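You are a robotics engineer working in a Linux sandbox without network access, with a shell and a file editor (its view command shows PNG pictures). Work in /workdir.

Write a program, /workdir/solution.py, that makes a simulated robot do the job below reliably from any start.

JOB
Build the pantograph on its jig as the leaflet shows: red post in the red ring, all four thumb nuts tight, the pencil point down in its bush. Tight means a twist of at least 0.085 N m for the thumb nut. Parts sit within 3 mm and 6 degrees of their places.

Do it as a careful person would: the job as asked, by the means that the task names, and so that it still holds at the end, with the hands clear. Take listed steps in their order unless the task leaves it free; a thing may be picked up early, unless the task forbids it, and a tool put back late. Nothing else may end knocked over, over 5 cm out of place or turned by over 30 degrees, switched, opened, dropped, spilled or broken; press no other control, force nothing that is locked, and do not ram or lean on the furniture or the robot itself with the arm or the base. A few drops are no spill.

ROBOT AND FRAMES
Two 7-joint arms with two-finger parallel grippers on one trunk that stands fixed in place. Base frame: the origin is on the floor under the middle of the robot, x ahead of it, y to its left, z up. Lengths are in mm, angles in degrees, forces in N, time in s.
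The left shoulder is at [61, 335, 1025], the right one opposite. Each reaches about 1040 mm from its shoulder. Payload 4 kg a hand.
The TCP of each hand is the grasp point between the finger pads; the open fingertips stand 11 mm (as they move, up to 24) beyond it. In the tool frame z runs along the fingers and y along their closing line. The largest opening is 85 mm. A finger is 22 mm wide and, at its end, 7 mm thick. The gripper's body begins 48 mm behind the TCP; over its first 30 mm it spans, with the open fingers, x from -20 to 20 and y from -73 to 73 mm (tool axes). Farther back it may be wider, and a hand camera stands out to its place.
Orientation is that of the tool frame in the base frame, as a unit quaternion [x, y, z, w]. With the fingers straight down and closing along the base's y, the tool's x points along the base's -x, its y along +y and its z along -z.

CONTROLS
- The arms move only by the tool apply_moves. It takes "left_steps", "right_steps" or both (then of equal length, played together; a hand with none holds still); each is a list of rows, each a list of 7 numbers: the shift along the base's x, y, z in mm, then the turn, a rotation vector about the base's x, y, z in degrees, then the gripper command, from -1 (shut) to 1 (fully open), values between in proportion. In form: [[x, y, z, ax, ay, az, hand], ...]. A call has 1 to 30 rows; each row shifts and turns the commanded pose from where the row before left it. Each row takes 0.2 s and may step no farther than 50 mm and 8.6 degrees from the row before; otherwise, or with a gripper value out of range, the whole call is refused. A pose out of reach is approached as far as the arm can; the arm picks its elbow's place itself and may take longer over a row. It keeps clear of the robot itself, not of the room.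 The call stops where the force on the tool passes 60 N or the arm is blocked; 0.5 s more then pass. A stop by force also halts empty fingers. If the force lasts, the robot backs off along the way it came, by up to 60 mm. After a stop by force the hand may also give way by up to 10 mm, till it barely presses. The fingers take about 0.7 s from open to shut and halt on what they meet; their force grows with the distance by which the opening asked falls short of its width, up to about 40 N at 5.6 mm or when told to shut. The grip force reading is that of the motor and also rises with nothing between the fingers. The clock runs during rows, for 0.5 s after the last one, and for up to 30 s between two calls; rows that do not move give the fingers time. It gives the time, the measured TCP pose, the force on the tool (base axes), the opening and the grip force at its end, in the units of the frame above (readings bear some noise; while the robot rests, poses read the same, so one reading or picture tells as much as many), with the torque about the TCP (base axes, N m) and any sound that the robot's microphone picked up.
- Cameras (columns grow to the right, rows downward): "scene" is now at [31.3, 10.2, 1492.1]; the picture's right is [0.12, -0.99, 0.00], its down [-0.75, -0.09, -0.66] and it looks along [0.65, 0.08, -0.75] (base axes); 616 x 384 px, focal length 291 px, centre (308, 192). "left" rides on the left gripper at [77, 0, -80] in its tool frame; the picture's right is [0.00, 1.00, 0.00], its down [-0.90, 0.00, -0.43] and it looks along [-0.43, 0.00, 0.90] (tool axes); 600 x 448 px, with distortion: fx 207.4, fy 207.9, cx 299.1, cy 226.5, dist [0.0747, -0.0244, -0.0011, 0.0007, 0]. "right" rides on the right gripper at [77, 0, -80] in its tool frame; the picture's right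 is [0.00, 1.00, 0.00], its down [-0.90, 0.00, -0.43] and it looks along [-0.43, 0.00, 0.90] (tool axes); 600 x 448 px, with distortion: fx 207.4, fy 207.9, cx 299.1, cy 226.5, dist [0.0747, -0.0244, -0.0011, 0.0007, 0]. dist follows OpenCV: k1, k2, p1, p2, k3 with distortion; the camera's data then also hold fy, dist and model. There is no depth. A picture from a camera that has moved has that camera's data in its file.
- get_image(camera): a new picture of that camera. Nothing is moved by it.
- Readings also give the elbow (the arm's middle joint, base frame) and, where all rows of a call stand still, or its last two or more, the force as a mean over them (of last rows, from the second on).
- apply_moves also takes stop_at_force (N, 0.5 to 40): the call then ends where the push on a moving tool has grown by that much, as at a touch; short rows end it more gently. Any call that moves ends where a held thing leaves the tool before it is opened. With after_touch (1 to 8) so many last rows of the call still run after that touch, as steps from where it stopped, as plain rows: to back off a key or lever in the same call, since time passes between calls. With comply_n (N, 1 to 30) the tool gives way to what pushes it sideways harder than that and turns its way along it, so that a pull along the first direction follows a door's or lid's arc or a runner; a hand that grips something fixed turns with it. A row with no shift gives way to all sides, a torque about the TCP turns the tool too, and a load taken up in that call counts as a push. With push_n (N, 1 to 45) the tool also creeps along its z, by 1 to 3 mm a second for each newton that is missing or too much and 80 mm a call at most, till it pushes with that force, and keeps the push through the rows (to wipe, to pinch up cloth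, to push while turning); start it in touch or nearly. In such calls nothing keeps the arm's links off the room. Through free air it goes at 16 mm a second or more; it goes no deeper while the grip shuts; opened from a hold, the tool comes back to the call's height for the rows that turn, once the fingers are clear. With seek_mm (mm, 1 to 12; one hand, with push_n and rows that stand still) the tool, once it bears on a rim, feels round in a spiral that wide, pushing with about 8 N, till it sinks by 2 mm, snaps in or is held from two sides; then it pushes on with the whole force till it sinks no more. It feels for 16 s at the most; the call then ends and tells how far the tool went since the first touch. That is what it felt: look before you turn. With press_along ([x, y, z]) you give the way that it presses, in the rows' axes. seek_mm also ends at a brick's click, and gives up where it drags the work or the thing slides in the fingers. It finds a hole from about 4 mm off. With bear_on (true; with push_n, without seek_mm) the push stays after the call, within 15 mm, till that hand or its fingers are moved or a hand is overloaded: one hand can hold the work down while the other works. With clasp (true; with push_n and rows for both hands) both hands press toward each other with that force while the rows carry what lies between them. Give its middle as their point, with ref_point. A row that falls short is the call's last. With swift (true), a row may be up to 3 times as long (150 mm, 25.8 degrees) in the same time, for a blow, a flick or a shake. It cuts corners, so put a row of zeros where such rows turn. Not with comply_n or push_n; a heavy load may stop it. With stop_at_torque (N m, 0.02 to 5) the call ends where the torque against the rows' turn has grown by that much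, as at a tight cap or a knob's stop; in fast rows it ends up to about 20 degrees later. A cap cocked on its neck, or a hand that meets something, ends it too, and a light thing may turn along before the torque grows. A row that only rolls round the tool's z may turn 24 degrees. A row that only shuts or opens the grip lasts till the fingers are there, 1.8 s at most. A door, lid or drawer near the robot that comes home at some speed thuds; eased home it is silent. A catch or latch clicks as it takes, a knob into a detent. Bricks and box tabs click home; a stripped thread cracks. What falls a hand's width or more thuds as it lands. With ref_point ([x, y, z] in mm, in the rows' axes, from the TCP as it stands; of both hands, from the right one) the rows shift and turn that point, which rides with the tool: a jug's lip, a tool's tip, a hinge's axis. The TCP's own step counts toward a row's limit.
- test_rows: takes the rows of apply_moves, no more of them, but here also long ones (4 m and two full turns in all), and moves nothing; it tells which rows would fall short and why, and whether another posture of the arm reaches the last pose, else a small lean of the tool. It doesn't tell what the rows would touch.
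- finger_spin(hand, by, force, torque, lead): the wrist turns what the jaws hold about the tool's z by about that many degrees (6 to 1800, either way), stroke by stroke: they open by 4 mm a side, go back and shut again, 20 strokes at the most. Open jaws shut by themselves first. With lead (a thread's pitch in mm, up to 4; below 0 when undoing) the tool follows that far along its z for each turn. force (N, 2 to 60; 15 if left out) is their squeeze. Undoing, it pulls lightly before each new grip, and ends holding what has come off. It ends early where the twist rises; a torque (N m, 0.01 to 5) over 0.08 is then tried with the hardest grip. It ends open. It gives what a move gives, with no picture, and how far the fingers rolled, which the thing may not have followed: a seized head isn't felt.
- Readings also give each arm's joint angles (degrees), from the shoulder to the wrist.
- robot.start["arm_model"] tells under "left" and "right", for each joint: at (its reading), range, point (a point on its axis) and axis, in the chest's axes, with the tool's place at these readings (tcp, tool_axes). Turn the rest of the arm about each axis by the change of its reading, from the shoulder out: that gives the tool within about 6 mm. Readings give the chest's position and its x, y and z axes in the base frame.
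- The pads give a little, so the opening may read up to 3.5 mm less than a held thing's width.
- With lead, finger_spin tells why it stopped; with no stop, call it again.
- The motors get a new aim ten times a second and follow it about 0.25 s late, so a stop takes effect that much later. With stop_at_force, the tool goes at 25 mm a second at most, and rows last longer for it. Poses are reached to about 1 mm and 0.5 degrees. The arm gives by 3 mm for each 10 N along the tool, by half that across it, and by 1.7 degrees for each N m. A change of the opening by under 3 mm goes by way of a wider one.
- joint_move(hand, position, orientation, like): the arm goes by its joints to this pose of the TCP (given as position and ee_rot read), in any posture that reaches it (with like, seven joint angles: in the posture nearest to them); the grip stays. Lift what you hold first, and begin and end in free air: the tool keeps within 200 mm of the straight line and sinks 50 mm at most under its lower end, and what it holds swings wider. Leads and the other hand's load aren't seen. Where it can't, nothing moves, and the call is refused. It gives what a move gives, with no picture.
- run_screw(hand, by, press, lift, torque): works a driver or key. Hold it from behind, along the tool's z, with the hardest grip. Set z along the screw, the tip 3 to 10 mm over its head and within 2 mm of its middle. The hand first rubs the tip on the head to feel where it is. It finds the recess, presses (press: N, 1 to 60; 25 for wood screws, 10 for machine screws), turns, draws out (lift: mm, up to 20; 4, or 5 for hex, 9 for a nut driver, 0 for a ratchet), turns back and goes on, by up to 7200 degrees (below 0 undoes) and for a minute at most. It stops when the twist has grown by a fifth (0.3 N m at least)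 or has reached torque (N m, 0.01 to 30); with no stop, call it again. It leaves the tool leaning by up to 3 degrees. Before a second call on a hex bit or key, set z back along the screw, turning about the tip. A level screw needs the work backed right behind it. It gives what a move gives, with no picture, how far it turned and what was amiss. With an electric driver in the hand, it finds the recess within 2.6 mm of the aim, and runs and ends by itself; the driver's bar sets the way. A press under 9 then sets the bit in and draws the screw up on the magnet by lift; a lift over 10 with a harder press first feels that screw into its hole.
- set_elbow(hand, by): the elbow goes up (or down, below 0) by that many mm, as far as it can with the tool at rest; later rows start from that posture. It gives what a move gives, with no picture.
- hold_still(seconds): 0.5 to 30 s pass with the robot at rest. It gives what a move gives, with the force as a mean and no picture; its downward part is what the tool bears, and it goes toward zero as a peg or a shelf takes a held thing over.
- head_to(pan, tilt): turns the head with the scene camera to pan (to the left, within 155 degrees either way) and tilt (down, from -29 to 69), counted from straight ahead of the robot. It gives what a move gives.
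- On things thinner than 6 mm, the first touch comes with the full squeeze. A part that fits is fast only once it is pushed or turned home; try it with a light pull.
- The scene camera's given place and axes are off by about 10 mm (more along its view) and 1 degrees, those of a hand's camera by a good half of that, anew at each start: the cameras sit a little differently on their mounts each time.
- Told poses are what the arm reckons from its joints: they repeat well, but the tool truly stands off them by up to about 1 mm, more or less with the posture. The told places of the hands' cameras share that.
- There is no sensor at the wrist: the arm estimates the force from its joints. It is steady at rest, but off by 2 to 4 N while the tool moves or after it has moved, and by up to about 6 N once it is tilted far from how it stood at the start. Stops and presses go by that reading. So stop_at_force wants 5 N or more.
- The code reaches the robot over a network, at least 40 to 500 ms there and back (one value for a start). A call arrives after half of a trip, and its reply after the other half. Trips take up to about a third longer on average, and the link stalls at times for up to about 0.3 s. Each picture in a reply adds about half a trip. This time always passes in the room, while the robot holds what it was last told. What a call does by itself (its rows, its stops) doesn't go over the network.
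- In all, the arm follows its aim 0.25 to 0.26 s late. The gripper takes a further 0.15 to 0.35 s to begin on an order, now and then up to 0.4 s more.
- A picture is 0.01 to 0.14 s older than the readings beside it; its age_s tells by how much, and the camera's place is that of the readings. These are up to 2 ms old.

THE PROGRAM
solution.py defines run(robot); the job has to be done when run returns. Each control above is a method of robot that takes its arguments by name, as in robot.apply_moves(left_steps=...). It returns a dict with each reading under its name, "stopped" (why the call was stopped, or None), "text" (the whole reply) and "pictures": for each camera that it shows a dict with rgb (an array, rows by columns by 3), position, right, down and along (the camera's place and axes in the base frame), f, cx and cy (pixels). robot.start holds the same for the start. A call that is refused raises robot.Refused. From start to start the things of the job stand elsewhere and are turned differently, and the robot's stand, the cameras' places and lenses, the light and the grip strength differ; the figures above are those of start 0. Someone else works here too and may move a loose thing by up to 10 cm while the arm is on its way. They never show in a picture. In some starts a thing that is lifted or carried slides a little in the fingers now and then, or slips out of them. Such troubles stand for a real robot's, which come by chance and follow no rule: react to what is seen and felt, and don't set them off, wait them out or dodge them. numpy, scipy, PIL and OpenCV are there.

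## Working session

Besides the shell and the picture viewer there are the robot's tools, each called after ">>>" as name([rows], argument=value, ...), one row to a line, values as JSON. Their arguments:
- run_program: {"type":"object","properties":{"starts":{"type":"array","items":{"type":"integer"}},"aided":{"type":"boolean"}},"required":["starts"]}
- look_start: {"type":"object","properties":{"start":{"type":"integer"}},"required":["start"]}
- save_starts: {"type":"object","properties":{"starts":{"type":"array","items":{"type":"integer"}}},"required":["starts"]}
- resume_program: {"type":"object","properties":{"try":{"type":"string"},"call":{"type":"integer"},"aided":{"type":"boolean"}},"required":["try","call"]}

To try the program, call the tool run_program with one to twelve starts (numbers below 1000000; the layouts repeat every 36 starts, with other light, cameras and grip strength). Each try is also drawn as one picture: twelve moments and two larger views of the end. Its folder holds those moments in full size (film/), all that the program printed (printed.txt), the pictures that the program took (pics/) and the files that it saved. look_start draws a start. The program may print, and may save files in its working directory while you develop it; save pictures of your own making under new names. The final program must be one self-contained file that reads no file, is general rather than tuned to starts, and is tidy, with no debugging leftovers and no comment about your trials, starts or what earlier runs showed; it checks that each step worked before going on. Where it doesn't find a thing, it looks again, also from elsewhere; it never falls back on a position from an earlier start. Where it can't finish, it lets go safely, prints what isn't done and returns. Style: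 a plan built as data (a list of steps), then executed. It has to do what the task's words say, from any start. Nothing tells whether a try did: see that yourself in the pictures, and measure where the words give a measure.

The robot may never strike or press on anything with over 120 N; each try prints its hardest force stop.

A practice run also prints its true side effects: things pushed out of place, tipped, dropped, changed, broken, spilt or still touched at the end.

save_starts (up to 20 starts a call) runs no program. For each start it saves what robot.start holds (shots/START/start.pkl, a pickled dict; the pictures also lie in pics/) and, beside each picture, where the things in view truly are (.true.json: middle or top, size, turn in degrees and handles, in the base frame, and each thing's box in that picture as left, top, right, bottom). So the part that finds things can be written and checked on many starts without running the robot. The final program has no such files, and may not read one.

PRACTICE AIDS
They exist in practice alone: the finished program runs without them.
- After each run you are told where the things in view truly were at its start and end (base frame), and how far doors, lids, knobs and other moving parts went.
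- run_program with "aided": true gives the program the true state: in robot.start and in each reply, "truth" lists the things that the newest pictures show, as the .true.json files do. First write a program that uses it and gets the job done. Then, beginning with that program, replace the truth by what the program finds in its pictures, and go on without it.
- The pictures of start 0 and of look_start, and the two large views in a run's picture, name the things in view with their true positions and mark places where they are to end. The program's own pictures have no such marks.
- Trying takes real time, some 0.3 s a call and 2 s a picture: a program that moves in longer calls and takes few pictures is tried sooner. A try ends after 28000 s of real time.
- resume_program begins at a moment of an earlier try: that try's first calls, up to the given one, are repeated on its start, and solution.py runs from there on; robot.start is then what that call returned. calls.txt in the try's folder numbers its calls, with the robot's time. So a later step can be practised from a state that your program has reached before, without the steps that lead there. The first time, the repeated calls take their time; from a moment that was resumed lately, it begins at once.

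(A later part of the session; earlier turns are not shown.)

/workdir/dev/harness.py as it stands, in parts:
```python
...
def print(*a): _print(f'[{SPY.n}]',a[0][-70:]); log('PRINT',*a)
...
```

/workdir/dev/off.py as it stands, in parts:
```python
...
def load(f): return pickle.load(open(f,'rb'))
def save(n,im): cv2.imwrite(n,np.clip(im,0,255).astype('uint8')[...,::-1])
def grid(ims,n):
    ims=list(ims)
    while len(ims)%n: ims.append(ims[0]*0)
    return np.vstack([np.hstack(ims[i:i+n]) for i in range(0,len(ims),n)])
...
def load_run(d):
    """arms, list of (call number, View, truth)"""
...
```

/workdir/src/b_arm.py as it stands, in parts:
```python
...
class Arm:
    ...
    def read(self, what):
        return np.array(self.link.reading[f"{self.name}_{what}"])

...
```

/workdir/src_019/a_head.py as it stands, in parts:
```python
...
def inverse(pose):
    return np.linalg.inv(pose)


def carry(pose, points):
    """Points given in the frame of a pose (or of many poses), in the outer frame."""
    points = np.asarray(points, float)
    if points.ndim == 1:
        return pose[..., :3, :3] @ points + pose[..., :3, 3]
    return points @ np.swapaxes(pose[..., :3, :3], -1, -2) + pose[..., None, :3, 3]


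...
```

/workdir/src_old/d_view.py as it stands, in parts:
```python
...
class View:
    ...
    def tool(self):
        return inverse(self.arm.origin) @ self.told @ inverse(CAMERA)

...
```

```bash
cd /workdir; cat dev/slips.py; python3 dev/slips.py runs/020_* | tail -40; grep -n -E "TASK|PRINT|PICK|PUT|SEEK|OFFSET|SCREW|TWIST|SURVEY" runs/020_start63/log.txt | sed -n '40,140p' | cut -c1-190
```

```text
"""deviation of the held thing (truth) from where the program thinks it is, at the hover picture of each put; tool frame"""
exec(open('dev/off.py').read())
for d in sys.argv[1:]:
    A,V=load_run(d); r=load(d+'/rec.pkl'); out=[]
    for n,k,o in r['notes']:
        if k!='put': continue
        v=next((v for v in V if v.n>n),None)
        if v is None or v.n>n+7 or not v.truth: continue
        S=globals()[o['shape']]; W=v.arm.origin@v.tool; P=W@inverse(o['hold']); c=carry(P,S.middle)
        word={'RED_POST':'red','BLACK_POST':'black','NUT':'nut','PENCIL':'pencil'}.get(o['shape'],' bar')
        T=[t for t in v.truth if word in t['name']]
        if not T: continue
        t=min(T,key=lambda t:np.linalg.norm(t['centre']-c)); e=(t['centre']-c)
        dt=t['tilt']-angle_between(P[:3,2],Z); dy=wrap(t['yaw']-heading(P[:3,0]),90) if 'BAR' in o['shape'] else 0
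        if np.linalg.norm(e)>2.2 or abs(dt)>2.5 or abs(dy)>1.5: out.append(f'\n    {v.n}:{o["shape"]} base {e.round(1)} tool {(e@W[:3,:3]).round(1)} dtilt {dt:.0f} dyaw {dy:.0f} lean {angle_between(W[:3,2],-Z):.0f} final {o["final"]} w {v.gap}')
    print(d,*out)
runs/020_start60 
    68:RED_POST base [ 0.  -2.1 -0.9] tool [-2.1 -0.   0.9] dtilt -0 dyaw 0 lean 0 final False w 14.1 
    119:BLACK_POST base [-0.3 -1.2 -2.5] tool [-0.9  1.2  2.3] dtilt -0 dyaw 0 lean 15 final True w 14.1 
    135:BLACK_POST base [-1.  -1.8 -2.5] tool [-2.7 -1.   1.3] dtilt 1 dyaw 0 lean 30 final True w 14.1 
    154:LONG_BAR base [-0.7  0.9 -1.9] tool [-1.4 -0.4  1.7] dtilt -0 dyaw -0 lean 8 final True w 20.5 
    170:SHORT_BAR base [-2.1  1.7 -2. ] tool [-2.9 -0.4  1.7] dtilt -0 dyaw -0 lean 7 final True w 20.0 
    202:BUSH_BAR base [-1.2  0.6 -4.5] tool [-2.4 -1.2  3.9] dtilt 2 dyaw 0 lean 23 final True w 20.0
runs/020_start61 
    156:LONG_BAR base [-0.9  0.2 -0.3] tool [-0.8  0.3  0.3] dtilt 3 dyaw 0 lean 0 final True w 20.2 
    205:BUSH_BAR base [-2.7 -1.3 -1. ] tool [-3.  -0.3  1. ] dtilt -0 dyaw 0 lean 0 final True w 20.2
runs/020_start62 
    156:BLACK_POST base [-1.1  1.  -0.4] tool [-1.1 -1.  -0.2] dtilt 5 dyaw 0 lean 30 final True w 14.4 
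    174:LONG_BAR base [0.1 0.3 0.1] tool [-0.1 -0.3 -0.1] dtilt 3 dyaw 0 lean 0 final True w 20.3
runs/020_start63 
    167:SHORT_BAR base [-2.2  0.6 -2.1] tool [-2.2  0.7  2.1] dtilt -0 dyaw 0 lean 0 final True w 20.0 
    183:SHORT_BAR base [-2.5 -1.2 -0.9] tool [-2.8 -0.4  0.9] dtilt -0 dyaw -0 lean 0 final True w 20.0 
    399:NUT base [-0.4  1.7 -5. ] tool [-1.7  0.4  5. ] dtilt 89 dyaw 0 lean 0 final False w 20.8 
    415:NUT base [3.6 2.  0.9] tool [3.6 0.1 2.3] dtilt 90 dyaw 0 lean 45 final True w 20.8 
    569:PENCIL base [-1.  -1.5 -3.2] tool [-2.3  0.8  2.7] dtilt 1 dyaw 0 lean 15 final True w 7.3
runs/020_start64
runs/020_start65 
    111:BLACK_POST base [-1.6 -0.8 -0.6] tool [-1.7  0.8 -0.1] dtilt 3 dyaw 0 lean 23 final True w 13.9
runs/020_start66
runs/020_start67
runs/020_start68 
    212:SHORT_BAR base [-1.6 -1.5  0.3] tool [-2.1  0.4 -0.3] dtilt -0 dyaw -0 lean 0 final True w 20.1
runs/020_start69 
    185:LONG_BAR base [-0.1  0.3 -0.4] tool [-0.3 -0.2  0.4] dtilt 3 dyaw 0 lean 0 final True w 20.3 
    217:SHORT_BAR base [-0.6 -0.7 -2.1] tool [-0.9  0.3  2.1] dtilt -0 dyaw 1 lean 0 final True w 20.0 
    233:BUSH_BAR base [-1.7 -1.1 -1.2] tool [-2.   0.   1.2] dtilt -0 dyaw -0 lean 0 final True w 20.0
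runs/020_start70 
    79:RED_POST base [1.8 1.5 0.4] tool [ 1.  -1.9 -0.9] dtilt 0 dyaw 0 lean 23 final False w 21.6 
    112:BLACK_POST base [-1.9  0.2 -1.5] tool [-2.2 -0.2  1. ] dtilt -0 dyaw 0 lean 15 final True w 14.1 
    167:LONG_BAR base [ 0.3 -0.5 -0.6] tool [0.5 0.3 0.6] dtilt 3 dyaw 0 lean 0 final True w 20.5 
    200:SHORT_BAR base [-1.8 -0.5 -1.9] tool [-1.8 -0.5  1.9] dtilt 1 dyaw 0 lean 0 final True w 20.0
runs/020_start71
291:PICK NUT 0.77 [  35.1 -177.5    8.1] tilt 0 left cost 0.0 w21 final True tool [  35.06 -177.5    28.7 ] -> [ 0.  -0.  55.6] lean 0>0
300:PUT NUT 0.77 [  33.2 -176.9    8.1] tilt 0 left cost 0.0 w21 final True tool [  33.16 -176.92   28.71] -> [ 0.  -0.  55.6] lean 0>0
312:OFFSET NUT 0.94 fit 0.89 [ 0.4   0.49  0.71  0.11 -0.11 -0.08]
313:SCREW [ 0.  0. 23.]
335:TWIST 0.11 (-75.0, 782.0)
344:TWIST 0.19 (-78.0, 782.0)
360:OFFSET NUT 0.82 fit 0.85 [ 0.31  0.37  0.72  0.64 -0.74 -0.14]
361:TASK 10 screw a thumb nut tight on the left post 
362:PICK NUT 0.74 [ -14.9 -175.     8.1] tilt 0 left cost 0.0 w21 final True tool [ -14.94 -174.96   28.69] -> [84.8 53.  55.6] lean 0>0
371:PUT NUT 0.74 [ -16.7 -174.2    8.1] tilt 0 left cost 0.0 w21 final True tool [ -16.68 -174.17   28.69] -> [84.8 53.  55.6] lean 0>0
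383:OFFSET NUT 1.02 fit 0.88 [ 0.55  0.28  0.88  0.69 -0.59 -0.14]
384:SCREW [84.8 53.  23. ]
406:TWIST 0.16 (-54.0, 782.0)
414:OFFSET NUT 1.17 fit 0.91 [ 0.27  0.04  1.15  0.86 -0.59 -0.02]
415:TASK 11 screw a thumb nut tight on the right post 
416:PICK NUT 0.74 [  85.3 -179.9    8.1] tilt 0 left cost 0.1 w21 final True tool [  83.21 -178.67   28.51] -> [ 82.49 -52.38  55.42] lean 8>8
425:PUT NUT 0.74 [  83.4 -179.     8.1] tilt 0 left cost 0.1 w21 final True tool [  81.32 -177.77   28.51] -> [ 82.49 -52.38  55.42] lean 7>8
437:OFFSET NUT inf fit 0.25 [-1.27  1.38 -2.92 -1.06 -1.41 -0.03]
438:PRINT Trying to screw a thumb nut tight on the right post: the thumb nut does not sit in its place.
441:TASK 11 screw a thumb nut tight on the right post AGAIN
446:OFFSET NUT inf fit 0.23 [-1.53  1.45 -0.1  -1.4  -0.77 -0.08]
447:SURVEY
474:PICK NUT 0.79 [ 135.6 -181.3    8.1] tilt 0 right cost 0.8 w21 final True tool [ 132.77 -182.01   30.43] -> [ 82.72 -55.08  57.33] lean 23>23
483:PUT NUT 0.79 [ 135.1 -181.2    8.1] tilt 0 right cost 0.8 w21 final True tool [ 132.21 -181.96   30.43] -> [ 82.72 -55.08  57.33] lean 23>23
490:   SEEK [ 82.34 -57.66  59.41]
497:OFFSET NUT inf fit 0.26 [-2.75 -2.47  0.61 -0.22  0.9  -0.06]
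498:PRINT Trying to screw a thumb nut tight on the right post: the thumb nut does not sit in its place.
501:TASK 11 screw a thumb nut tight on the right post AGAIN
506:OFFSET NUT inf fit 0.27 [-2.72 -1.91  4.56  0.68 -0.13 -0.02]
507:SURVEY
534:PICK NUT 0.52 [ 85.  -79.4  10.4] tilt 90 left cost 7.3 w21 final False tool [ 87.52 -83.46  28.04] -> [ 84.76 105.12  28.1 ] lean 0>0
543:PUT NUT 0.52 [ 84.9 -80.9  10.4] tilt 90 left cost 7.3 w21 final False tool [ 87.33 -84.92  28.04] -> [ 84.76 105.12  28.1 ] lean 0>0
551:PICK NUT 0.52 [ 84.8 109.9  10.5] tilt 90 left cost 2.8 w21 final True tool [ 84.76 120.86  26.78] -> [ 70.7  -61.14  45.99] lean 45>45
565:PUT NUT 0.52 [ 85.6 110.9  10.5] tilt 90 left cost 2.8 w21 final True tool [ 85.58 121.89  26.78] -> [ 70.7  -61.14  45.99] lean 45>45
572:   SEEK [ 71.16 -65.39  48.6 ]
581:OFFSET NUT inf fit 0.11 [-1.43  0.88  2.5  -0.01  0.19 -0.02]
582:PRINT Trying to screw a thumb nut tight on the right post: the thumb nut does not sit in its place.
585:TASK 11 screw a thumb nut tight on the right post AGAIN
590:OFFSET NUT inf fit 0.15 [ 1.25  1.2  -8.3  -1.25 -0.98 -0.04]
591:SURVEY
618:PICK NUT 0.81 [109.8 -38.3  28.1] tilt 0 left cost 0.1 w21 final True tool [107.45 -37.69  48.5 ] -> [ 82.49 -52.38  55.42] lean 7>8
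628:PUT NUT 0.81 [107.6 -38.4  28.1] tilt 0 left cost 0.1 w21 final True tool [105.34 -37.75  48.5 ] -> [ 82.49 -52.38  55.42] lean 7>8
640:OFFSET NUT 0.93 fit 0.93 [ 0.24  0.35  0.85 -0.16 -0.95  0.17]
641:SCREW [ 84.8 -53.   23. ]
663:TWIST 0.16 (-65.0, 782.0)
672:OFFSET NUT 1.32 fit 0.9 [-0.06  0.06  1.32  0.38 -0.15  0.22]
673:TASK 12 screw a thumb nut tight on the far post 
674:PICK NUT 0.92 [123.  -77.1   6.1] tilt 0 left cost 0.3 w21 final True tool [120.89 -76.04  26.51] -> [167.29   0.62  55.42] lean 8>8
683:PUT NUT 0.92 [121.2 -76.9   6.1] tilt 0 left cost 0.3 w21 final True tool [119.06 -75.8   26.51] -> [167.29   0.62  55.42] lean 8>8
695:OFFSET NUT 0.79 fit 0.94 [-0.11 -0.1   0.78  0.26  0.56 -0.11]
696:SCREW [169.6   0.   23. ]
733:TWIST 0.12 (117.0, 782.0)
742:TWIST 0.18 (112.0, 782.0)
749:OFFSET NUT 1.39 fit 0.87 [ 0.12 -0.31  1.32  0.84 -0.86 -0.13]
750:TASK 13 set the pencil in the bush, point down 
751:PICK PENCIL 0.85 [ 182.7 -210.9   31.9] tilt 4 right cost 0.3 w7.8 final True tool [ 176.36 -215.17   82.4 ] -> [  -4.13 -108.38   93.36] lean 18>15
761:PUT PENCIL 0.85 [ 183.7 -209.9   31.9] tilt 4 right cost 0.3 w7.8 final True tool [ 177.21 -213.95   82.4 ] -> [  -4.13 -108.38   93.36] lean 18>15
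773:OFFSET PENCIL 1.05 fit 0.61 [-1.11  0.15  0.18 -0.62  1.22 -0.41]
775:PRINT The pantograph is built.
```

```bash
cd /workdir; sed -n '415,437p;474,497p' runs/020_start63/log.txt | cut -c1-260; cat dev/w1.py dev/u1.py
```

```text
TASK 11 screw a thumb nut tight on the right post 
PICK NUT 0.74 [  85.3 -179.9    8.1] tilt 0 left cost 0.1 w21 final True tool [  83.21 -178.67   28.51] -> [ 82.49 -52.38  55.42] lean 8>8
  #305 apply l t780.9 T1847 [679.0, -32.4, 826.3] sw -3.6 -6.6 tw 149.6 F [-1.3, 2.2, -3.1] Tz 0.23 w 33.5 0.0 j7 -5.2
  #306 pic left
   FIT confirm 0.74 47.0 [-1.9   0.89  0.  ] [ 0.    0.   -0.29]
  #307 apply l t782.0 T1850 [681.8, -35.4, 825.8] sw -3.8 -6.1 tw 149.6 F [-1.7, 3.5, -2.6] Tz 0.15 w 33.5 0.1 j7 -4.7
  #308 apply l t783.5 T1851 [682.3, -34.8, 802.8] sw -3.8 -6.1 tw 149.7 F [-3.3, 1.3, -0.3] Tz 0.05 w 33.5 0.1 j7 -4.9
  #309 apply l t785.3 T1853 [682.5, -35.1, 781.6] sw -3.8 -6.1 tw 149.7 F [-2.4, -0.2, -2.8] Tz -0.03 w 33.5 0.1 j7 -5.1
   felt False [  81.29 -177.79   28.54]
  #310 apply l t786.8 T1855 [682.3, -35.0, 781.2] sw -3.8 -6.1 tw 149.7 F [-1.4, 0.0, -3.0] Tz -0.01 w 20.8 35.7 j7 -5.1
PUT NUT 0.74 [  83.4 -179.     8.1] tilt 0 left cost 0.1 w21 final True tool [  81.32 -177.77   28.51] -> [ 82.49 -52.38  55.42] lean 7>8
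  #311 apply l t789.8 T1859 [683.1, 90.5, 817.5] sw -2.1 -6.9 tw 165.2 F [-0.4, 4.2, -3.2] Tz 0.19 w 20.3 35.7 j7 -12.2
  #312 pic left
  #313 apply l t791.1 T1862 [683.0, 90.4, 817.7] sw -1.9 -7.4 tw 165.3 F [-0.7, 3.6, -2.3] Tz 0.27 w 20.3 35.4 j7 -12.5
  #314 apply l t793.2 T1867 [684.1, 90.4, 810.2] sw -2.0 -7.6 tw 165.1 F [-2.9, 1.9, 3.6] Tz 0.20 w 20.3 35.7 j7 -12.5
   felt False [ 82.52 -52.36  51.47]
  #315 apply l t794.9 T1872 [683.9, 90.5, 810.4] sw -2.0 -7.6 tw 165.1 F [-1.5, 2.0, -3.1] Tz 0.18 w 33.5 0.1 j7 -12.5
  #316 apply l t797.0 T1874 [683.5, 90.8, 849.2] sw -2.1 -7.1 tw 165.2 F [-1.1, 3.8, -1.9] Tz 0.06 w 33.5 0.1 j7 -11.7
  #317 apply l t799.1 T1877 [677.7, 197.1, 836.9] sw -5.2 -13.8 tw 159.1 F [-1.5, 0.9, -2.4] Tz 0.31 w 85.3 0.0 j7 1.9
  #318 pic left
  #319 apply l t802.0 T1880 [608.6, 15.5, 837.2] sw -5.5 -14.0 tw 159.3 F [-0.4, 2.5, -3.6] Tz 0.19 w 85.3 0.0 j7 -18.6
  #320 pic left
OFFSET NUT inf fit 0.25 [-1.27  1.38 -2.92 -1.06 -1.41 -0.03]
PICK NUT 0.79 [ 135.6 -181.3    8.1] tilt 0 right cost 0.8 w21 final True tool [ 132.77 -182.01   30.43] -> [ 82.72 -55.08  57.33] lean 23>23
  #348 apply r t854.3 T1964 [714.5, -44.0, 824.8] sw 5.8 -21.7 tw -165.4 F [-0.1, -1.9, 1.2] Tz -0.10 w 33.5 0.0 j7 -19.4
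  #349 pic right
   FIT confirm 0.96 54.0 [-0.56  0.05  0.  ] [-0.    0.    0.12]
  #350 apply r t855.7 T1966 [730.8, -39.0, 825.6] sw 5.8 -21.6 tw -165.4 F [-0.3, 0.4, 1.6] Tz -0.05 w 33.5 0.1 j7 -18.5
  #351 apply r t856.9 T1967 [731.4, -38.7, 805.8] sw 5.8 -21.6 tw -165.4 F [0.5, -1.0, 1.6] Tz -0.14 w 33.5 0.1 j7 -18.8
  #352 apply r t858.8 T1969 [731.8, -39.4, 783.7] sw 5.8 -21.7 tw -165.4 F [-0.3, -0.5, 1.5] Tz -0.14 w 33.5 0.1 j7 -19.1
   felt False [ 132.17 -181.92   30.48]
  #353 apply r t860.3 T1971 [731.7, -39.5, 783.9] sw 5.8 -21.7 tw -165.4 F [0.1, -1.2, 1.3] Tz -0.12 w 20.3 36.2 j7 -19.1
PUT NUT 0.79 [ 135.1 -181.2    8.1] tilt 0 right cost 0.8 w21 final True tool [ 132.21 -181.96   30.43] -> [ 82.72 -55.08  57.33] lean 23>23
  #354 apply r t863.3 T1977 [681.7, 88.3, 831.6] sw 15.8 -16.0 tw -135.3 F [0.5, -1.3, 1.1] Tz 0.21 w 20.3 36.4 j7 4.4
  #355 pic right
  #356 apply r t864.6 T1980 [682.0, 87.2, 831.6] sw 15.8 -16.0 tw -135.3 F [0.2, -0.8, -0.4] Tz 0.14 w 20.3 36.1 j7 4.5
  #357 apply r t867.1 T1988 [682.7, 87.5, 821.0] sw 16.0 -16.2 tw -135.3 F [0.4, -0.6, 3.2] Tz 0.11 w 20.3 35.4 j7 4.4 stopped in row 9 (right hand): FORCE;  now lies on the row's line, as far along as t
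   felt True [ 82.7  -55.05  67.61]
  #358 apply r t885.4 T2119 [681.5, 84.9, 812.8] sw 15.9 -16.4 tw -136.1 F [0.3, -1.5, 3.2] Tz -0.02 w 20.3 36.8 j7 3.7 the right tool went since the first touch: [-0.9, -2.9, -8.0] stopped in row 2 (right hand): it sank and bears again, or is held from two si
   SEEK [ 82.34 -57.66  59.41]
  #359 apply r t886.7 T2125 [681.6, 84.9, 812.6] sw 15.9 -16.4 tw -136.1 F [0.3, -2.1, 1.9] Tz -0.03 w 33.5 0.0 j7 3.6
  #360 apply r t888.8 T2132 [681.8, 84.8, 857.3] sw 16.0 -16.5 tw -136.1 F [0.3, -1.3, 0.4] Tz -0.06 w 33.5 0.0 j7 4.2
  #361 apply r t890.8 T2135 [592.2, 144.8, 837.1] sw 8.2 -12.5 tw -146.0 F [0.9, -0.8, 1.6] Tz -0.02 w 85.3 0.2 j7 -16.2
  #362 pic right
  #363 apply r t893.7 T2139 [700.2, -17.2, 836.3] sw 8.6 -12.4 tw -146.1 F [0.6, -0.8, 0.3] Tz -0.06 w 85.3 0.0 j7 2.4
  #364 pic right
OFFSET NUT inf fit 0.26 [-2.75 -2.47  0.61 -0.22  0.9  -0.06]
exec(open('dev/off.py').read())
d=sys.argv[1]; A,V=load_run(d); ns=eval(sys.argv[2]); word=sys.argv[3]
c=eval(sys.argv[4]) if len(sys.argv)>4 else None
ims=[]
for v in V:
    if v.n in ns:
        ts=[true_pose(t,v.arm.origin) for t in v.truth if word in t['name']]
        if c is not None: ts=sorted(ts,key=lambda sp:np.linalg.norm(sp[1][:3,3]-c))[:1]
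        S,P=ts[0]; m=carry(P,S.middle)
        im=overlay(v,[],m,half=45,zoom=4); cv2.putText(im,str(v.n),(5,20),0,.7,(255,0,0),2); ims.append(im)
save('m.png',grid(ims,4))
exec(open('dev/off.py').read())
d=sys.argv[1]; A,V=load_run(d)
lo,hi=int(sys.argv[2]),int(sys.argv[3]); word=sys.argv[4]
for v in V:
    if lo<=v.n<=hi:
        for t in v.truth:
            if word in t['name']: print(v.n,v.arm.name,t['name'],t['centre'],t['yaw'],t['tilt'],t.get('foot_top_z'))
```

```bash
cd /workdir; python3 dev/u1.py runs/020_start63 300 430 nut; python3 - <<'E'
exec(open('dev/off.py').read())
A,V=load_run('runs/020_start63')
ims=[]
for v in V:
    if v.n in (306,312,318,320,355,362):
        im=v.rgb.copy(); cv2.putText(im,str(v.n),(5,20),0,.7,(255,0,0),2); ims.append(im)
save('m.png',grid(ims,3))
E
```

```text
302 left thumb nut [684.0, 195.0, 782.0] -54.0 0 [776.0, 788.0]
302 left thumb nut [600.0, 142.0, 782.0] -82.0 0 [776.0, 788.0]
302 left thumb nut [684.0, -37.0, 761.0] -93.0 0 [755.0, 767.0]
302 left thumb nut [734.0, -39.0, 761.0] -93.0 0 [755.0, 767.0]
304 left thumb nut [684.0, 195.0, 782.0] -54.0 0 [776.0, 788.0]
304 left thumb nut [600.0, 142.0, 782.0] -82.0 0 [776.0, 788.0]
304 left thumb nut [684.0, -37.0, 761.0] -93.0 0 [755.0, 767.0]
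304 left thumb nut [734.0, -39.0, 761.0] -93.0 0 [755.0, 767.0]
306 left thumb nut [684.0, 195.0, 782.0] -54.0 0 [776.0, 788.0]
306 left thumb nut [600.0, 142.0, 782.0] -82.0 0 [776.0, 788.0]
306 left thumb nut [684.0, -37.0, 761.0] -93.0 0 [755.0, 767.0]
306 left thumb nut [734.0, -39.0, 761.0] -93.0 0 [755.0, 767.0]
312 left thumb nut [684.0, 195.0, 782.0] -54.0 0 [776.0, 788.0]
312 left thumb nut [600.0, 142.0, 782.0] -82.0 0 [776.0, 788.0]
312 left thumb nut [686.0, 90.0, 798.0] -89.0 0 [791.0, 804.0]
312 left thumb nut [734.0, -39.0, 761.0] -93.0 0 [755.0, 767.0]
318 left thumb nut [684.0, 195.0, 782.0] -54.0 0 [776.0, 788.0]
318 left thumb nut [600.0, 142.0, 782.0] -82.0 0 [776.0, 788.0]
318 left thumb nut [693.0, 97.0, 785.0] -27.0 90 [770.0, 800.0]
318 left thumb nut [734.0, -39.0, 761.0] -93.0 0 [755.0, 767.0]
320 left thumb nut [684.0, 195.0, 782.0] -54.0 0 [776.0, 788.0]
320 left thumb nut [600.0, 142.0, 782.0] -82.0 0 [776.0, 788.0]
320 left thumb nut [693.0, 97.0, 785.0] -27.0 90 [770.0, 800.0]
320 left thumb nut [734.0, -39.0, 761.0] -93.0 0 [755.0, 767.0]
324 left thumb nut [684.0, 195.0, 782.0] -54.0 0 [776.0, 788.0]
324 left thumb nut [600.0, 142.0, 782.0] -82.0 0 [776.0, 788.0]
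324 left thumb nut [693.0, 97.0, 785.0] -27.0 90 [770.0, 800.0]
324 left thumb nut [734.0, -39.0, 761.0] -93.0 0 [755.0, 767.0]
326 left thumb nut [684.0, 195.0, 782.0] -54.0 0 [776.0, 788.0]
326 left thumb nut [600.0, 142.0, 782.0] -82.0 0 [776.0, 788.0]
326 left thumb nut [693.0, 97.0, 785.0] -27.0 90 [770.0, 800.0]
326 left thumb nut [734.0, -39.0, 761.0] -93.0 0 [755.0, 767.0]
328 left thumb nut [684.0, 195.0, 782.0] -54.0 0 [776.0, 788.0]
328 left thumb nut [600.0, 142.0, 782.0] -82.0 0 [776.0, 788.0]
328 left thumb nut [693.0, 97.0, 785.0] -27.0 90 [770.0, 800.0]
328 left thumb nut [734.0, -39.0, 761.0] -93.0 0 [755.0, 767.0]
330 left thumb nut [684.0, 195.0, 782.0] -54.0 0 [776.0, 788.0]
330 left thumb nut [600.0, 142.0, 782.0] -82.0 0 [776.0, 788.0]
330 left thumb nut [693.0, 97.0, 785.0] -27.0 90 [770.0, 800.0]
330 left thumb nut [734.0, -39.0, 761.0] -93.0 0 [755.0, 767.0]
332 left thumb nut [684.0, 195.0, 782.0] -54.0 0 [776.0, 788.0]
332 left thumb nut [600.0, 142.0, 782.0] -82.0 0 [776.0, 788.0]
332 left thumb nut [693.0, 97.0, 785.0] -27.0 90 [770.0, 800.0]
332 left thumb nut [734.0, -39.0, 761.0] -93.0 0 [755.0, 767.0]
334 left thumb nut [684.0, 195.0, 782.0] -54.0 0 [776.0, 788.0]
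334 left thumb nut [600.0, 142.0, 782.0] -82.0 0 [776.0, 788.0]
334 left thumb nut [693.0, 97.0, 785.0] -27.0 90 [770.0, 800.0]
334 left thumb nut [734.0, -39.0, 761.0] -93.0 0 [755.0, 767.0]
337 right thumb nut [684.0, 195.0, 782.0] -54.0 0 [776.0, 788.0]
337 right thumb nut [600.0, 142.0, 782.0] -82.0 0 [776.0, 788.0]
337 right thumb nut [693.0, 97.0, 785.0] -27.0 90 [770.0, 800.0]
337 right thumb nut [734.0, -39.0, 761.0] -93.0 0 [755.0, 767.0]
339 right thumb nut [684.0, 195.0, 782.0] -54.0 0 [776.0, 788.0]
339 right thumb nut [600.0, 142.0, 782.0] -82.0 0 [776.0, 788.0]
339 right thumb nut [693.0, 97.0, 785.0] -27.0 90 [770.0, 800.0]
339 right thumb nut [734.0, -39.0, 761.0] -93.0 0 [755.0, 767.0]
341 right thumb nut [684.0, 195.0, 782.0] -54.0 0 [776.0, 788.0]
341 right thumb nut [600.0, 142.0, 782.0] -82.0 0 [776.0, 788.0]
341 right thumb nut [693.0, 97.0, 785.0] -27.0 90 [770.0, 800.0]
341 right thumb nut [734.0, -39.0, 761.0] -93.0 0 [755.0, 767.0]
343 right thumb nut [684.0, 195.0, 782.0] -54.0 0 [776.0, 788.0]
343 right thumb nut [600.0, 142.0, 782.0] -82.0 0 [776.0, 788.0]
343 right thumb nut [693.0, 97.0, 785.0] -27.0 90 [770.0, 800.0]
343 right thumb nut [734.0, -39.0, 761.0] -93.0 0 [755.0, 767.0]
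345 right thumb nut [684.0, 195.0, 782.0] -54.0 0 [776.0, 788.0]
345 right thumb nut [600.0, 142.0, 782.0] -82.0 0 [776.0, 788.0]
345 right thumb nut [693.0, 97.0, 785.0] -27.0 90 [770.0, 800.0]
345 right thumb nut [734.0, -39.0, 761.0] -93.0 0 [755.0, 767.0]
347 right thumb nut [684.0, 195.0, 782.0] -54.0 0 [776.0, 788.0]
347 right thumb nut [600.0, 142.0, 782.0] -82.0 0 [776.0, 788.0]
347 right thumb nut [693.0, 97.0, 785.0] -27.0 90 [770.0, 800.0]
347 right thumb nut [734.0, -39.0, 761.0] -93.0 0 [755.0, 767.0]
349 right thumb nut [684.0, 195.0, 782.0] -54.0 0 [776.0, 788.0]
349 right thumb nut [600.0, 142.0, 782.0] -82.0 0 [776.0, 788.0]
349 right thumb nut [693.0, 97.0, 785.0] -27.0 90 [770.0, 800.0]
349 right thumb nut [734.0, -39.0, 761.0] -93.0 0 [755.0, 767.0]
355 right thumb nut [684.0, 195.0, 782.0] -54.0 0 [776.0, 788.0]
355 right thumb nut [600.0, 142.0, 782.0] -82.0 0 [776.0, 788.0]
355 right thumb nut [693.0, 97.0, 785.0] -27.0 90 [770.0, 800.0]
355 right thumb nut [684.0, 90.0, 809.0] -62.0 0 [803.0, 815.0]
362 right thumb nut [684.0, 195.0, 782.0] -54.0 0 [776.0, 788.0]
362 right thumb nut [600.0, 142.0, 782.0] -81.0 0 [776.0, 788.0]
362 right thumb nut [699.0, 98.0, 781.0] -66.0 0 [775.0, 787.0]
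362 right thumb nut [684.0, 63.0, 759.0] 96.0 180 [753.0, 765.0]
364 right thumb nut [684.0, 195.0, 782.0] -54.0 0 [776.0, 788.0]
364 right thumb nut [600.0, 142.0, 782.0] -81.0 0 [776.0, 788.0]
364 right thumb nut [699.0, 98.0, 781.0] -66.0 0 [775.0, 787.0]
364 right thumb nut [684.0, 63.0, 759.0] 96.0 180 [753.0, 765.0]
368 right thumb nut [684.0, 195.0, 782.0] -54.0 0 [776.0, 788.0]
368 right thumb nut [600.0, 142.0, 782.0] -81.0 0 [776.0, 788.0]
368 right thumb nut [699.0, 98.0, 781.0] -66.0 0 [775.0, 787.0]
368 right thumb nut [684.0, 63.0, 759.0] 96.0 180 [753.0, 765.0]
370 right thumb nut [684.0, 195.0, 782.0] -54.0 0 [776.0, 788.0]
370 right thumb nut [600.0, 142.0, 782.0] -81.0 0 [776.0, 788.0]
370 right thumb nut [699.0, 98.0, 781.0] -66.0 0 [775.0, 787.0]
370 right thumb nut [684.0, 63.0, 759.0] 96.0 180 [753.0, 765.0]
372 right thumb nut [684.0, 195.0, 782.0] -54.0 0 [776.0, 788.0]
372 right thumb nut [600.0, 142.0, 782.0] -81.0 0 [776.0, 788.0]
372 right thumb nut [699.0, 98.0, 781.0] -66.0 0 [775.0, 787.0]
372 right thumb nut [684.0, 63.0, 759.0] 96.0 180 [753.0, 765.0]
374 right thumb nut [684.0, 195.0, 782.0] -54.0 0 [776.0, 788.0]
374 right thumb nut [600.0, 142.0, 782.0] -81.0 0 [776.0, 788.0]
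374 right thumb nut [699.0, 98.0, 781.0] -66.0 0 [775.0, 787.0]
374 right thumb nut [684.0, 63.0, 759.0] 96.0 180 [753.0, 765.0]
376 right thumb nut [684.0, 195.0, 782.0] -54.0 0 [776.0, 788.0]
376 right thumb nut [600.0, 142.0, 782.0] -81.0 0 [776.0, 788.0]
376 right thumb nut [699.0, 98.0, 781.0] -66.0 0 [775.0, 787.0]
376 right thumb nut [684.0, 63.0, 759.0] 96.0 180 [753.0, 765.0]
378 right thumb nut [684.0, 195.0, 782.0] -54.0 0 [776.0, 788.0]
378 right thumb nut [600.0, 142.0, 782.0] -81.0 0 [776.0, 788.0]
378 right thumb nut [699.0, 98.0, 781.0] -66.0 0 [775.0, 787.0]
378 right thumb nut [684.0, 63.0, 759.0] 96.0 180 [753.0, 765.0]
380 right thumb nut [684.0, 195.0, 782.0] -54.0 0 [776.0, 788.0]
380 right thumb nut [600.0, 142.0, 782.0] -81.0 0 [776.0, 788.0]
380 right thumb nut [699.0, 98.0, 781.0] -66.0 0 [775.0, 787.0]
380 right thumb nut [684.0, 63.0, 759.0] 96.0 180 [753.0, 765.0]
382 right thumb nut [684.0, 195.0, 782.0] -54.0 0 [776.0, 788.0]
382 right thumb nut [600.0, 142.0, 782.0] -81.0 0 [776.0, 788.0]
382 right thumb nut [699.0, 98.0, 781.0] -66.0 0 [775.0, 787.0]
382 right thumb nut [684.0, 63.0, 759.0] 96.0 180 [753.0, 765.0]
385 left thumb nut [684.0, 195.0, 782.0] -54.0 0 [776.0, 788.0]
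385 left thumb nut [600.0, 142.0, 782.0] -81.0 0 [776.0, 788.0]
385 left thumb nut [699.0, 98.0, 781.0] -66.0 0 [775.0, 787.0]
385 left thumb nut [684.0, 63.0, 759.0] 96.0 180 [753.0, 765.0]
387 left thumb nut [684.0, 195.0, 782.0] -54.0 0 [776.0, 788.0]
387 left thumb nut [600.0, 142.0, 782.0] -81.0 0 [776.0, 788.0]
387 left thumb nut [699.0, 98.0, 781.0] -66.0 0 [775.0, 787.0]
387 left thumb nut [684.0, 63.0, 759.0] 96.0 180 [753.0, 765.0]
389 left thumb nut [684.0, 195.0, 782.0] -54.0 0 [776.0, 788.0]
389 left thumb nut [600.0, 142.0, 782.0] -81.0 0 [776.0, 788.0]
389 left thumb nut [699.0, 98.0, 781.0] -66.0 0 [775.0, 787.0]
389 left thumb nut [684.0, 63.0, 759.0] 96.0 180 [753.0, 765.0]
391 left thumb nut [684.0, 195.0, 782.0] -54.0 0 [776.0, 788.0]
391 left thumb nut [600.0, 142.0, 782.0] -81.0 0 [776.0, 788.0]
391 left thumb nut [699.0, 98.0, 781.0] -66.0 0 [775.0, 787.0]
391 left thumb nut [684.0, 63.0, 759.0] 96.0 180 [753.0, 765.0]
393 left thumb nut [684.0, 195.0, 782.0] -54.0 0 [776.0, 788.0]
393 left thumb nut [600.0, 142.0, 782.0] -81.0 0 [776.0, 788.0]
393 left thumb nut [699.0, 98.0, 781.0] -66.0 0 [775.0, 787.0]
393 left thumb nut [684.0, 63.0, 759.0] 96.0 180 [753.0, 765.0]
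399 left thumb nut [684.0, 195.0, 782.0] -54.0 0 [776.0, 788.0]
399 left thumb nut [600.0, 142.0, 782.0] -81.0 0 [776.0, 788.0]
399 left thumb nut [699.0, 98.0, 781.0] -66.0 0 [775.0, 787.0]
399 left thumb nut [684.0, 255.0, 766.0] 66.0 179 [760.0, 772.0]
406 left thumb nut [684.0, 195.0, 782.0] -54.0 0 [776.0, 788.0]
406 left thumb nut [600.0, 142.0, 782.0] -81.0 0 [776.0, 788.0]
406 left thumb nut [699.0, 98.0, 781.0] -66.0 0 [775.0, 787.0]
406 left thumb nut [685.0, 255.0, 759.0] 66.0 180 [753.0, 765.0]
408 left thumb nut [684.0, 195.0, 782.0] -54.0 0 [776.0, 788.0]
408 left thumb nut [600.0, 142.0, 782.0] -81.0 0 [776.0, 788.0]
408 left thumb nut [699.0, 98.0, 781.0] -66.0 0 [775.0, 787.0]
408 left thumb nut [685.0, 255.0, 759.0] 66.0 180 [753.0, 765.0]
415 left thumb nut [684.0, 195.0, 782.0] -54.0 0 [776.0, 788.0]
415 left thumb nut [600.0, 142.0, 782.0] -81.0 0 [776.0, 788.0]
415 left thumb nut [699.0, 98.0, 781.0] -66.0 0 [775.0, 787.0]
415 left thumb nut [689.0, 92.0, 806.0] -60.0 90 [792.0, 820.0]
423 left thumb nut [684.0, 195.0, 782.0] -54.0 0 [776.0, 788.0]
423 left thumb nut [600.0, 142.0, 782.0] -81.0 0 [776.0, 788.0]
423 left thumb nut [709.0, 104.0, 781.0] -72.0 0 [775.0, 787.0]
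423 left thumb nut [722.0, 65.0, 759.0] 95.0 0 [753.0, 765.0]
426 left thumb nut [684.0, 195.0, 782.0] -54.0 0 [776.0, 788.0]
426 left thumb nut [600.0, 142.0, 782.0] -81.0 0 [776.0, 788.0]
426 left thumb nut [709.0, 104.0, 781.0] -72.0 0 [775.0, 787.0]
426 left thumb nut [722.0, 65.0, 759.0] 95.0 0 [753.0, 765.0]
430 left thumb nut [684.0, 195.0, 782.0] -54.0 0 [776.0, 788.0]
430 left thumb nut [600.0, 142.0, 782.0] -81.0 0 [776.0, 788.0]
430 left thumb nut [709.0, 104.0, 781.0] -72.0 0 [775.0, 787.0]
430 left thumb nut [722.0, 65.0, 759.0] 95.0 0 [753.0, 765.0]
```

View /workdir/m.png

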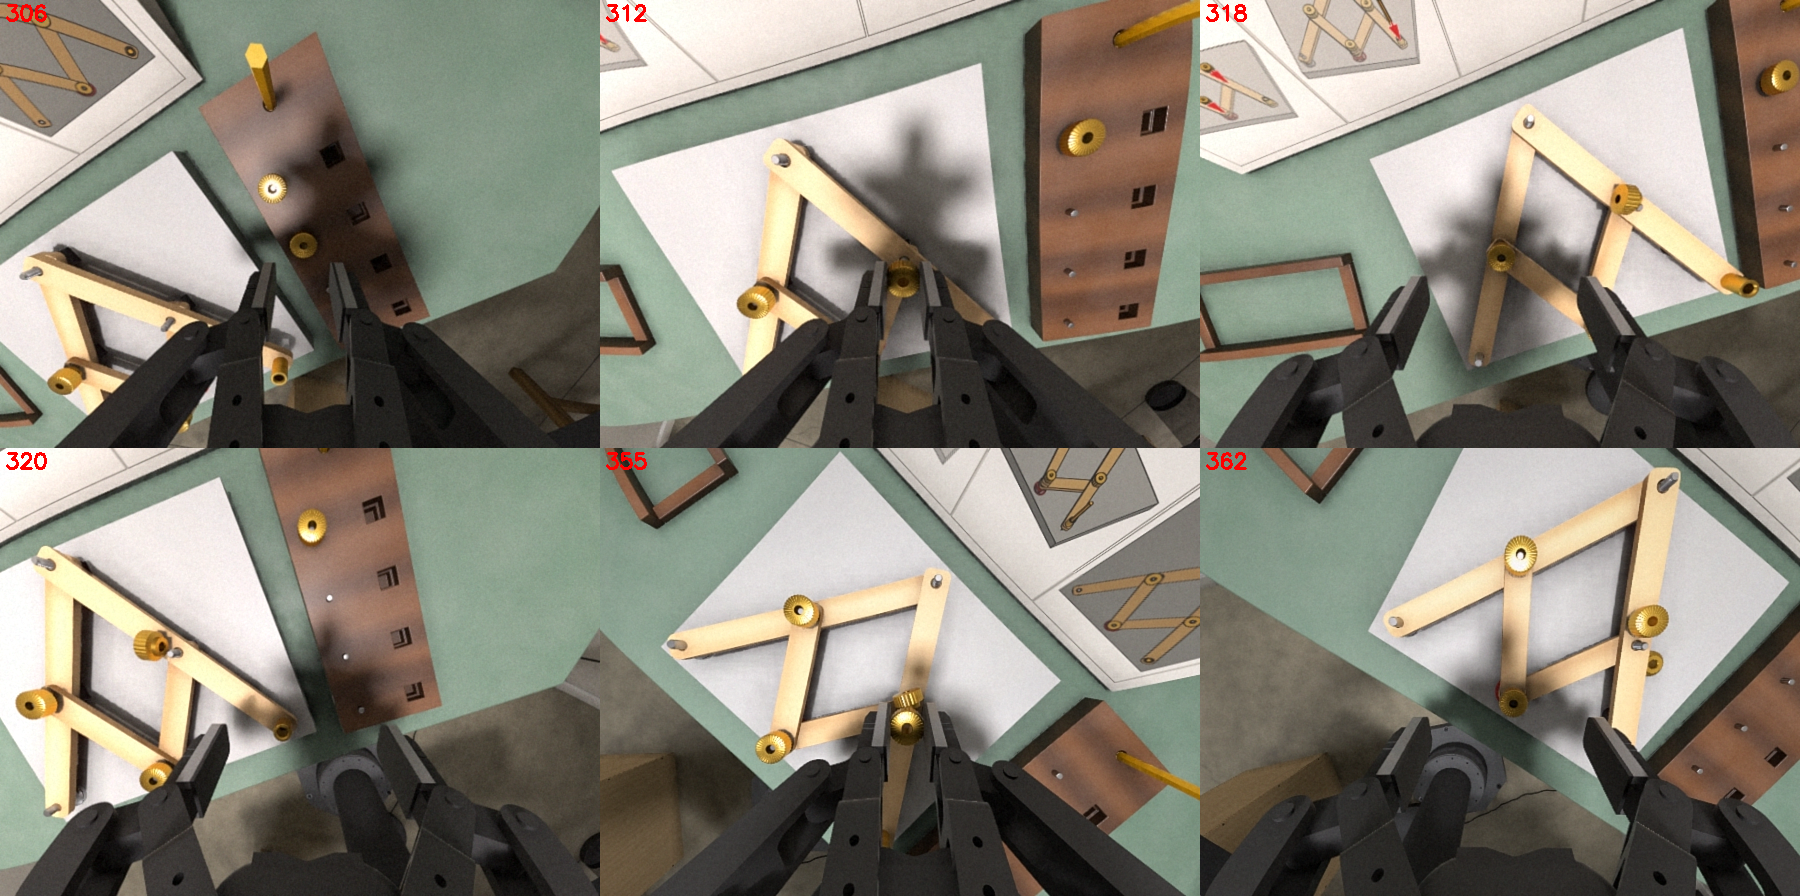

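```bash
cd /workdir; python3 - <<'E'
exec(open('dev/off.py').read())
r=load('runs/020_start63/rec.pkl')
for n in (313,314,315,316):
    k,kw,L=r['rec'][n-1]
    print(n,k,{a:(np.array(b).sum(0)[:3],len(b)) if 'steps' in a else b for a,b in kw.items()},L['left_position'],L['left_contact_force'],L['stopped'])
print(r['rec'][313][2]['text'][:300])
E
grep -h -B1 -A1 "felt" runs/020_start63/log.txt | grep -B1 -A1 -E "felt .* 5[0-9]\.[0-9]+ *\]" | cut -c1-200 | head -30
```

```text
313 apply_moves {'left_steps': (array([0. , 0.1, 0.2]), 2)} [683.0, 90.4, 817.7] [-0.7, 3.6, -2.3] None
314 apply_moves {'left_steps': (array([  0. ,   0. , -13.5]), 7), 'stop_at_force': 7} [684.1, 90.4, 810.2] [-2.9, 1.9, 3.6] None
315 apply_moves {'left_steps': (array([0., 0., 0.]), 1)} [683.9, 90.5, 810.4] [-1.5, 2.0, -3.1] None
316 apply_moves {'left_steps': (array([ 0.,  0., 45.]), 7)} [683.5, 90.8, 849.2] [-1.1, 3.8, -1.9] None
time_s: 793.2
left_position: [684.1, 90.4, 810.2]
left_ee_rot: [0.989, -0.129, 0.068, 0.009]
left_contact_force: [-2.9, 1.9, 3.6]
left_torque: [-0.22, -0.4, -0.22]
left_gripper_width: 20.3
left_gripper_force: 35.7
left_joint angles: [17.3, 56.2, -9.1, 61.6, 10.4, 55.1, -12.5]
left_elbow: [395.0, 231
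  #217 apply l t474.1 T1088 [599.7, 142.5, 808.7] sw -0.2 0.1 tw 165.3 F [-1.4, 1.7, -0.3] Tz -0.02 w 20.8 35.9 j7 1.9 stopped in row 7 (left hand): FORCE;  now lies on the row's line, as far along as
   felt True [-0.04 -0.02 55.8 ]
  #218 apply l t475.4 T1093 [600.4, 142.8, 808.7] sw -0.2 0.1 tw 165.3 F [-1.3, 2.2, -1.4] Tz 0.12 w 32.8 0.0 j7 2.0
--
  #226 apply l t490.4 T1113 [600.7, 142.5, 802.7] sw 0.2 0.1 tw -60.0 F [-0.4, 1.5, -2.5] Tz 0.09 w 28.9 0.0 j7 -111.3
   felt False [-0.01  0.   50.13]
  #227 apply l t500.6 T1144 [601.2, 142.5, 804.0] sw 0.3 -0.2 tw -59.6 F [-1.0, 0.4, -0.3] Tz 0.12 w 28.1 0.1 j7 -105.1
--
  #272 apply l t649.2 T1536 [684.6, 195.3, 808.1] sw -0.1 -0.2 tw 165.4 F [-2.9, 0.3, 2.9] Tz 0.02 w 20.3 35.9 j7 -0.6
   felt False [84.83 53.03 51.63]
  #273 apply l t651.0 T1540 [684.5, 195.3, 808.1] sw -0.1 -0.2 tw 165.4 F [-0.3, 0.8, -1.6] Tz 0.04 w 33.5 0.1 j7 -0.6
--
  #281 apply l t665.7 T1562 [685.3, 196.3, 802.5] sw -0.0 0.3 tw -51.8 F [-3.1, 1.9, -2.5] Tz 0.04 w 28.9 0.1 j7 -124.7
   felt False [84.79 53.04 50.06]
  #282 apply l t676.0 T1593 [684.8, 196.1, 802.8] sw 0.1 -0.0 tw -51.6 F [-1.3, -0.6, -2.0] Tz 0.13 w 28.1 0.1 j7 -116.4
--
  #314 apply l t793.2 T1867 [684.1, 90.4, 810.2] sw -2.0 -7.6 tw 165.1 F [-2.9, 1.9, 3.6] Tz 0.20 w 20.3 35.7 j7 -12.5
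   felt False [ 82.52 -52.36  51.47]
  #315 apply l t794.9 T1872 [683.9, 90.5, 810.4] sw -2.0 -7.6 tw 165.1 F [-1.5, 2.0, -3.1] Tz 0.18 w 33.5 0.1 j7 -12.5
--
  #417 apply l t1001.9 T2301 [671.6, 81.8, 807.8] sw 22.9 -39.1 tw -149.7 F [-4.2, 3.2, -2.1] Tz 0.08 w 20.8 35.8 j7 -64.6 stopped in row 8 (left hand): FORCE;  now lies on the row's line, as far alon
   felt True [ 70.69 -61.17  54.9 ]
  #418 apply l t1008.6 T2340 [671.8, 77.6, 801.5] sw 22.7 -40.0 tw -150.4 F [-2.3, 2.4, -2.5] Tz 0.13 w 20.8 36.0 j7 -65.2 the left tool went since the first touch: [0.3, -3.6, -6.2] stopped in row 2 
--
  #464 apply l t1097.7 T2499 [682.8, 90.3, 808.3] sw -1.9 -7.2 tw 165.1 F [-2.4, 1.6, 2.4] Tz 0.17 w 20.8 35.4 j7 -15.2
   felt False [ 82.53 -52.36  51.46]
  #465 apply l t1099.5 T2504 [682.7, 90.5, 808.3] sw -1.7 -7.1 tw 165.2 F [-0.3, 2.0, -2.5] Tz 0.17 w 32.8 0.0 j7 -15.2
--
  #473 apply l t1114.5 T2526 [684.8, 89.3, 802.7] sw 0.0 -0.0 tw -60.0 F [-0.6, 1.4, -1.9] Tz 0.15 w 27.6 0.1 j7 -132.7
   felt False [ 84.77 -52.96  50.11]
```

```bash
cd /workdir; cat > dev/x1.py <<'E'
"""final puts: measured height over the meant one after the feel"""
exec(open('dev/off.py').read())
from collections import defaultdict
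out=defaultdict(list)
for d in sys.argv[1:]:
    r=load(d+'/rec.pkl')
    for n,k,o in r['notes']:
        if k!='put' or not o['final']: continue
        org=r['extra'][o['arm']][0]
        m=next((i for i in range(n,min(n+12,len(r['rec']))) if r['rec'][i][1].get('stop_at_force')),None)
        if m is None: continue
        L=r['rec'][m][2]; tool=o['end']@o['hold']; p=carry(inverse(org),L[o['arm']+'_position'])
        seek='seek_mm' in r['rec'][m+1][1]
        off=next((x[2]['r'] for x in r['notes'] if x[0]>n and x[1]=='offset'),np.nan)
        lift=o['end'][2,3]+14 if 'POST' in o['shape'] else 0
        s=f"{p[2]-tool[2,3]:.1f}"+'T'*bool(L['stopped'])+(f"^{lift:.0f}" if lift>1 else '')
        if seek: s+=f"S{carry(inverse(org),r['rec'][m+1][2][o['arm']+'_position'])[2]-tool[2,3]:.1f}"
        if off>3: s+=f"!({d[-2:]})"
        out[o['shape']].append((p[2]-tool[2,3],s))
for k,v in out.items(): print(k,len(v),' '.join(s for _,s in sorted(v)))
E
python3 dev/x1.py runs/017_* runs/019_* runs/020_*
```

```text
RED_POST 26 -0.6^3 -0.6^5 -0.6^5 -0.6^5 -0.5^5 -0.5^5 -0.5^5 -0.4^5 -0.4^5 -0.4^5 -0.4^2 -0.4^5 -0.3^5 -0.3^5 -0.1^5 1.7^5!(67) 1.9^5 2.5T^5 2.6T^5 2.8T^5!(66) 3.1T^5S-1.4 3.4^5 3.7T^5S-1.0 4.1T^5S-1.1 4.3T^2S-3.1 9.0TS2.3
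BLACK_POST 75 -1.2^2 -0.9^5 -0.8 -0.8^2 -0.7^5 -0.6 -0.6 -0.6 -0.5 -0.4 -0.4 -0.4^5 -0.3 -0.3 -0.2 -0.2 -0.2 -0.2 -0.2 -0.2 -0.2 -0.1 -0.1 -0.1 -0.1 0.0 0.1 0.1 0.1 0.1 0.1 0.1 0.2 0.2 0.2 0.2 0.3 0.3 0.3 0.3 0.3 0.3 0.3 0.3 0.4 0.4!(69) 0.6 0.9 1.2 1.3 2.2 3.1 3.9T^2S-0.2 5.1TS-1.9 5.8TS-1.1 5.9TS0.1 6.2TS-0.7 6.4T^2S-0.7 6.4TS0.1 6.5TS-0.3 6.6TS0.1 6.8TS0.4 6.8T^2S-2.3 6.8TS-0.5 6.9TS-0.3 6.9TS0.0 6.9TS0.1 7.0TS-0.2 7.4TS0.7 7.7TS0.6 7.8TS1.8 7.9TS1.8 7.9TS-0.1 8.6TS-0.5 9.4TS1.5
LONG_BAR 25 -0.1 -0.0 0.1 0.1 0.2 0.4 0.5 0.5 0.6 1.1 1.1 1.3 1.4 1.4 1.5 1.5 1.6 1.6 1.8T 2.2 4.6TS1.8 4.6TS0.2 4.9TS-0.4 5.0TS0.6 5.3TS1.5
SHORT_BAR 50 -0.9 -0.8 -0.7 -0.4 -0.2 -0.1 -0.0 -0.0 -0.0 -0.0 0.1 0.1 0.2 0.3 0.3 0.3 0.4 0.6 0.6 0.7 0.7 0.8 0.8 0.8 0.8 0.9 1.0 1.1 1.1 1.2 1.3 1.3 1.3 1.3 1.4 1.4 1.4 1.5 1.5 1.5 1.6 1.6 1.7 1.9 1.9 2.0 2.2 2.3 2.3T 3.0
BUSH_BAR 25 -0.2 0.1 0.3 0.3 0.4 0.7 0.8 0.8 0.9 0.9 1.0 1.0 1.0 1.2 1.3 1.3 1.4 1.6 1.8 1.8 1.9 2.0 2.0 2.3 2.6
NUT 61 -1.2T -1.1 -0.7 -0.7 -0.7 -0.6 -0.6 -0.6 -0.5 -0.5 -0.4 -0.4 -0.4T -0.4 -0.4 -0.4T -0.3 -0.3 -0.3 -0.3T -0.3 -0.3 -0.3T -0.3 -0.2 -0.2 -0.2 -0.2T -0.2 -0.2T -0.1 -0.1T -0.1 -0.1T -0.1 -0.0 -0.0 -0.0 -0.0T 0.0 0.0 0.0T 0.1 0.2T 0.2T 0.2T 0.3T 0.3 0.4 0.4T 0.5T 0.5T 0.6 0.6T 0.8 1.9!(63) 2.3TS-4.0 2.6TS-3.1 3.7TS2.3!(51) 8.9TS2.6!(63) 10.3TS2.1!(63)
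PENCIL 23 -0.9!(61) -0.3 -0.2 -0.2!(62) 0.4 0.6!(44) 0.6!(70) 0.7 0.7 0.7 0.7 0.9 0.9!(53) 0.9 1.0!(69) 1.0 1.0 1.1 1.3!(52) 1.4!(71) 1.5 2.3 2.6
```

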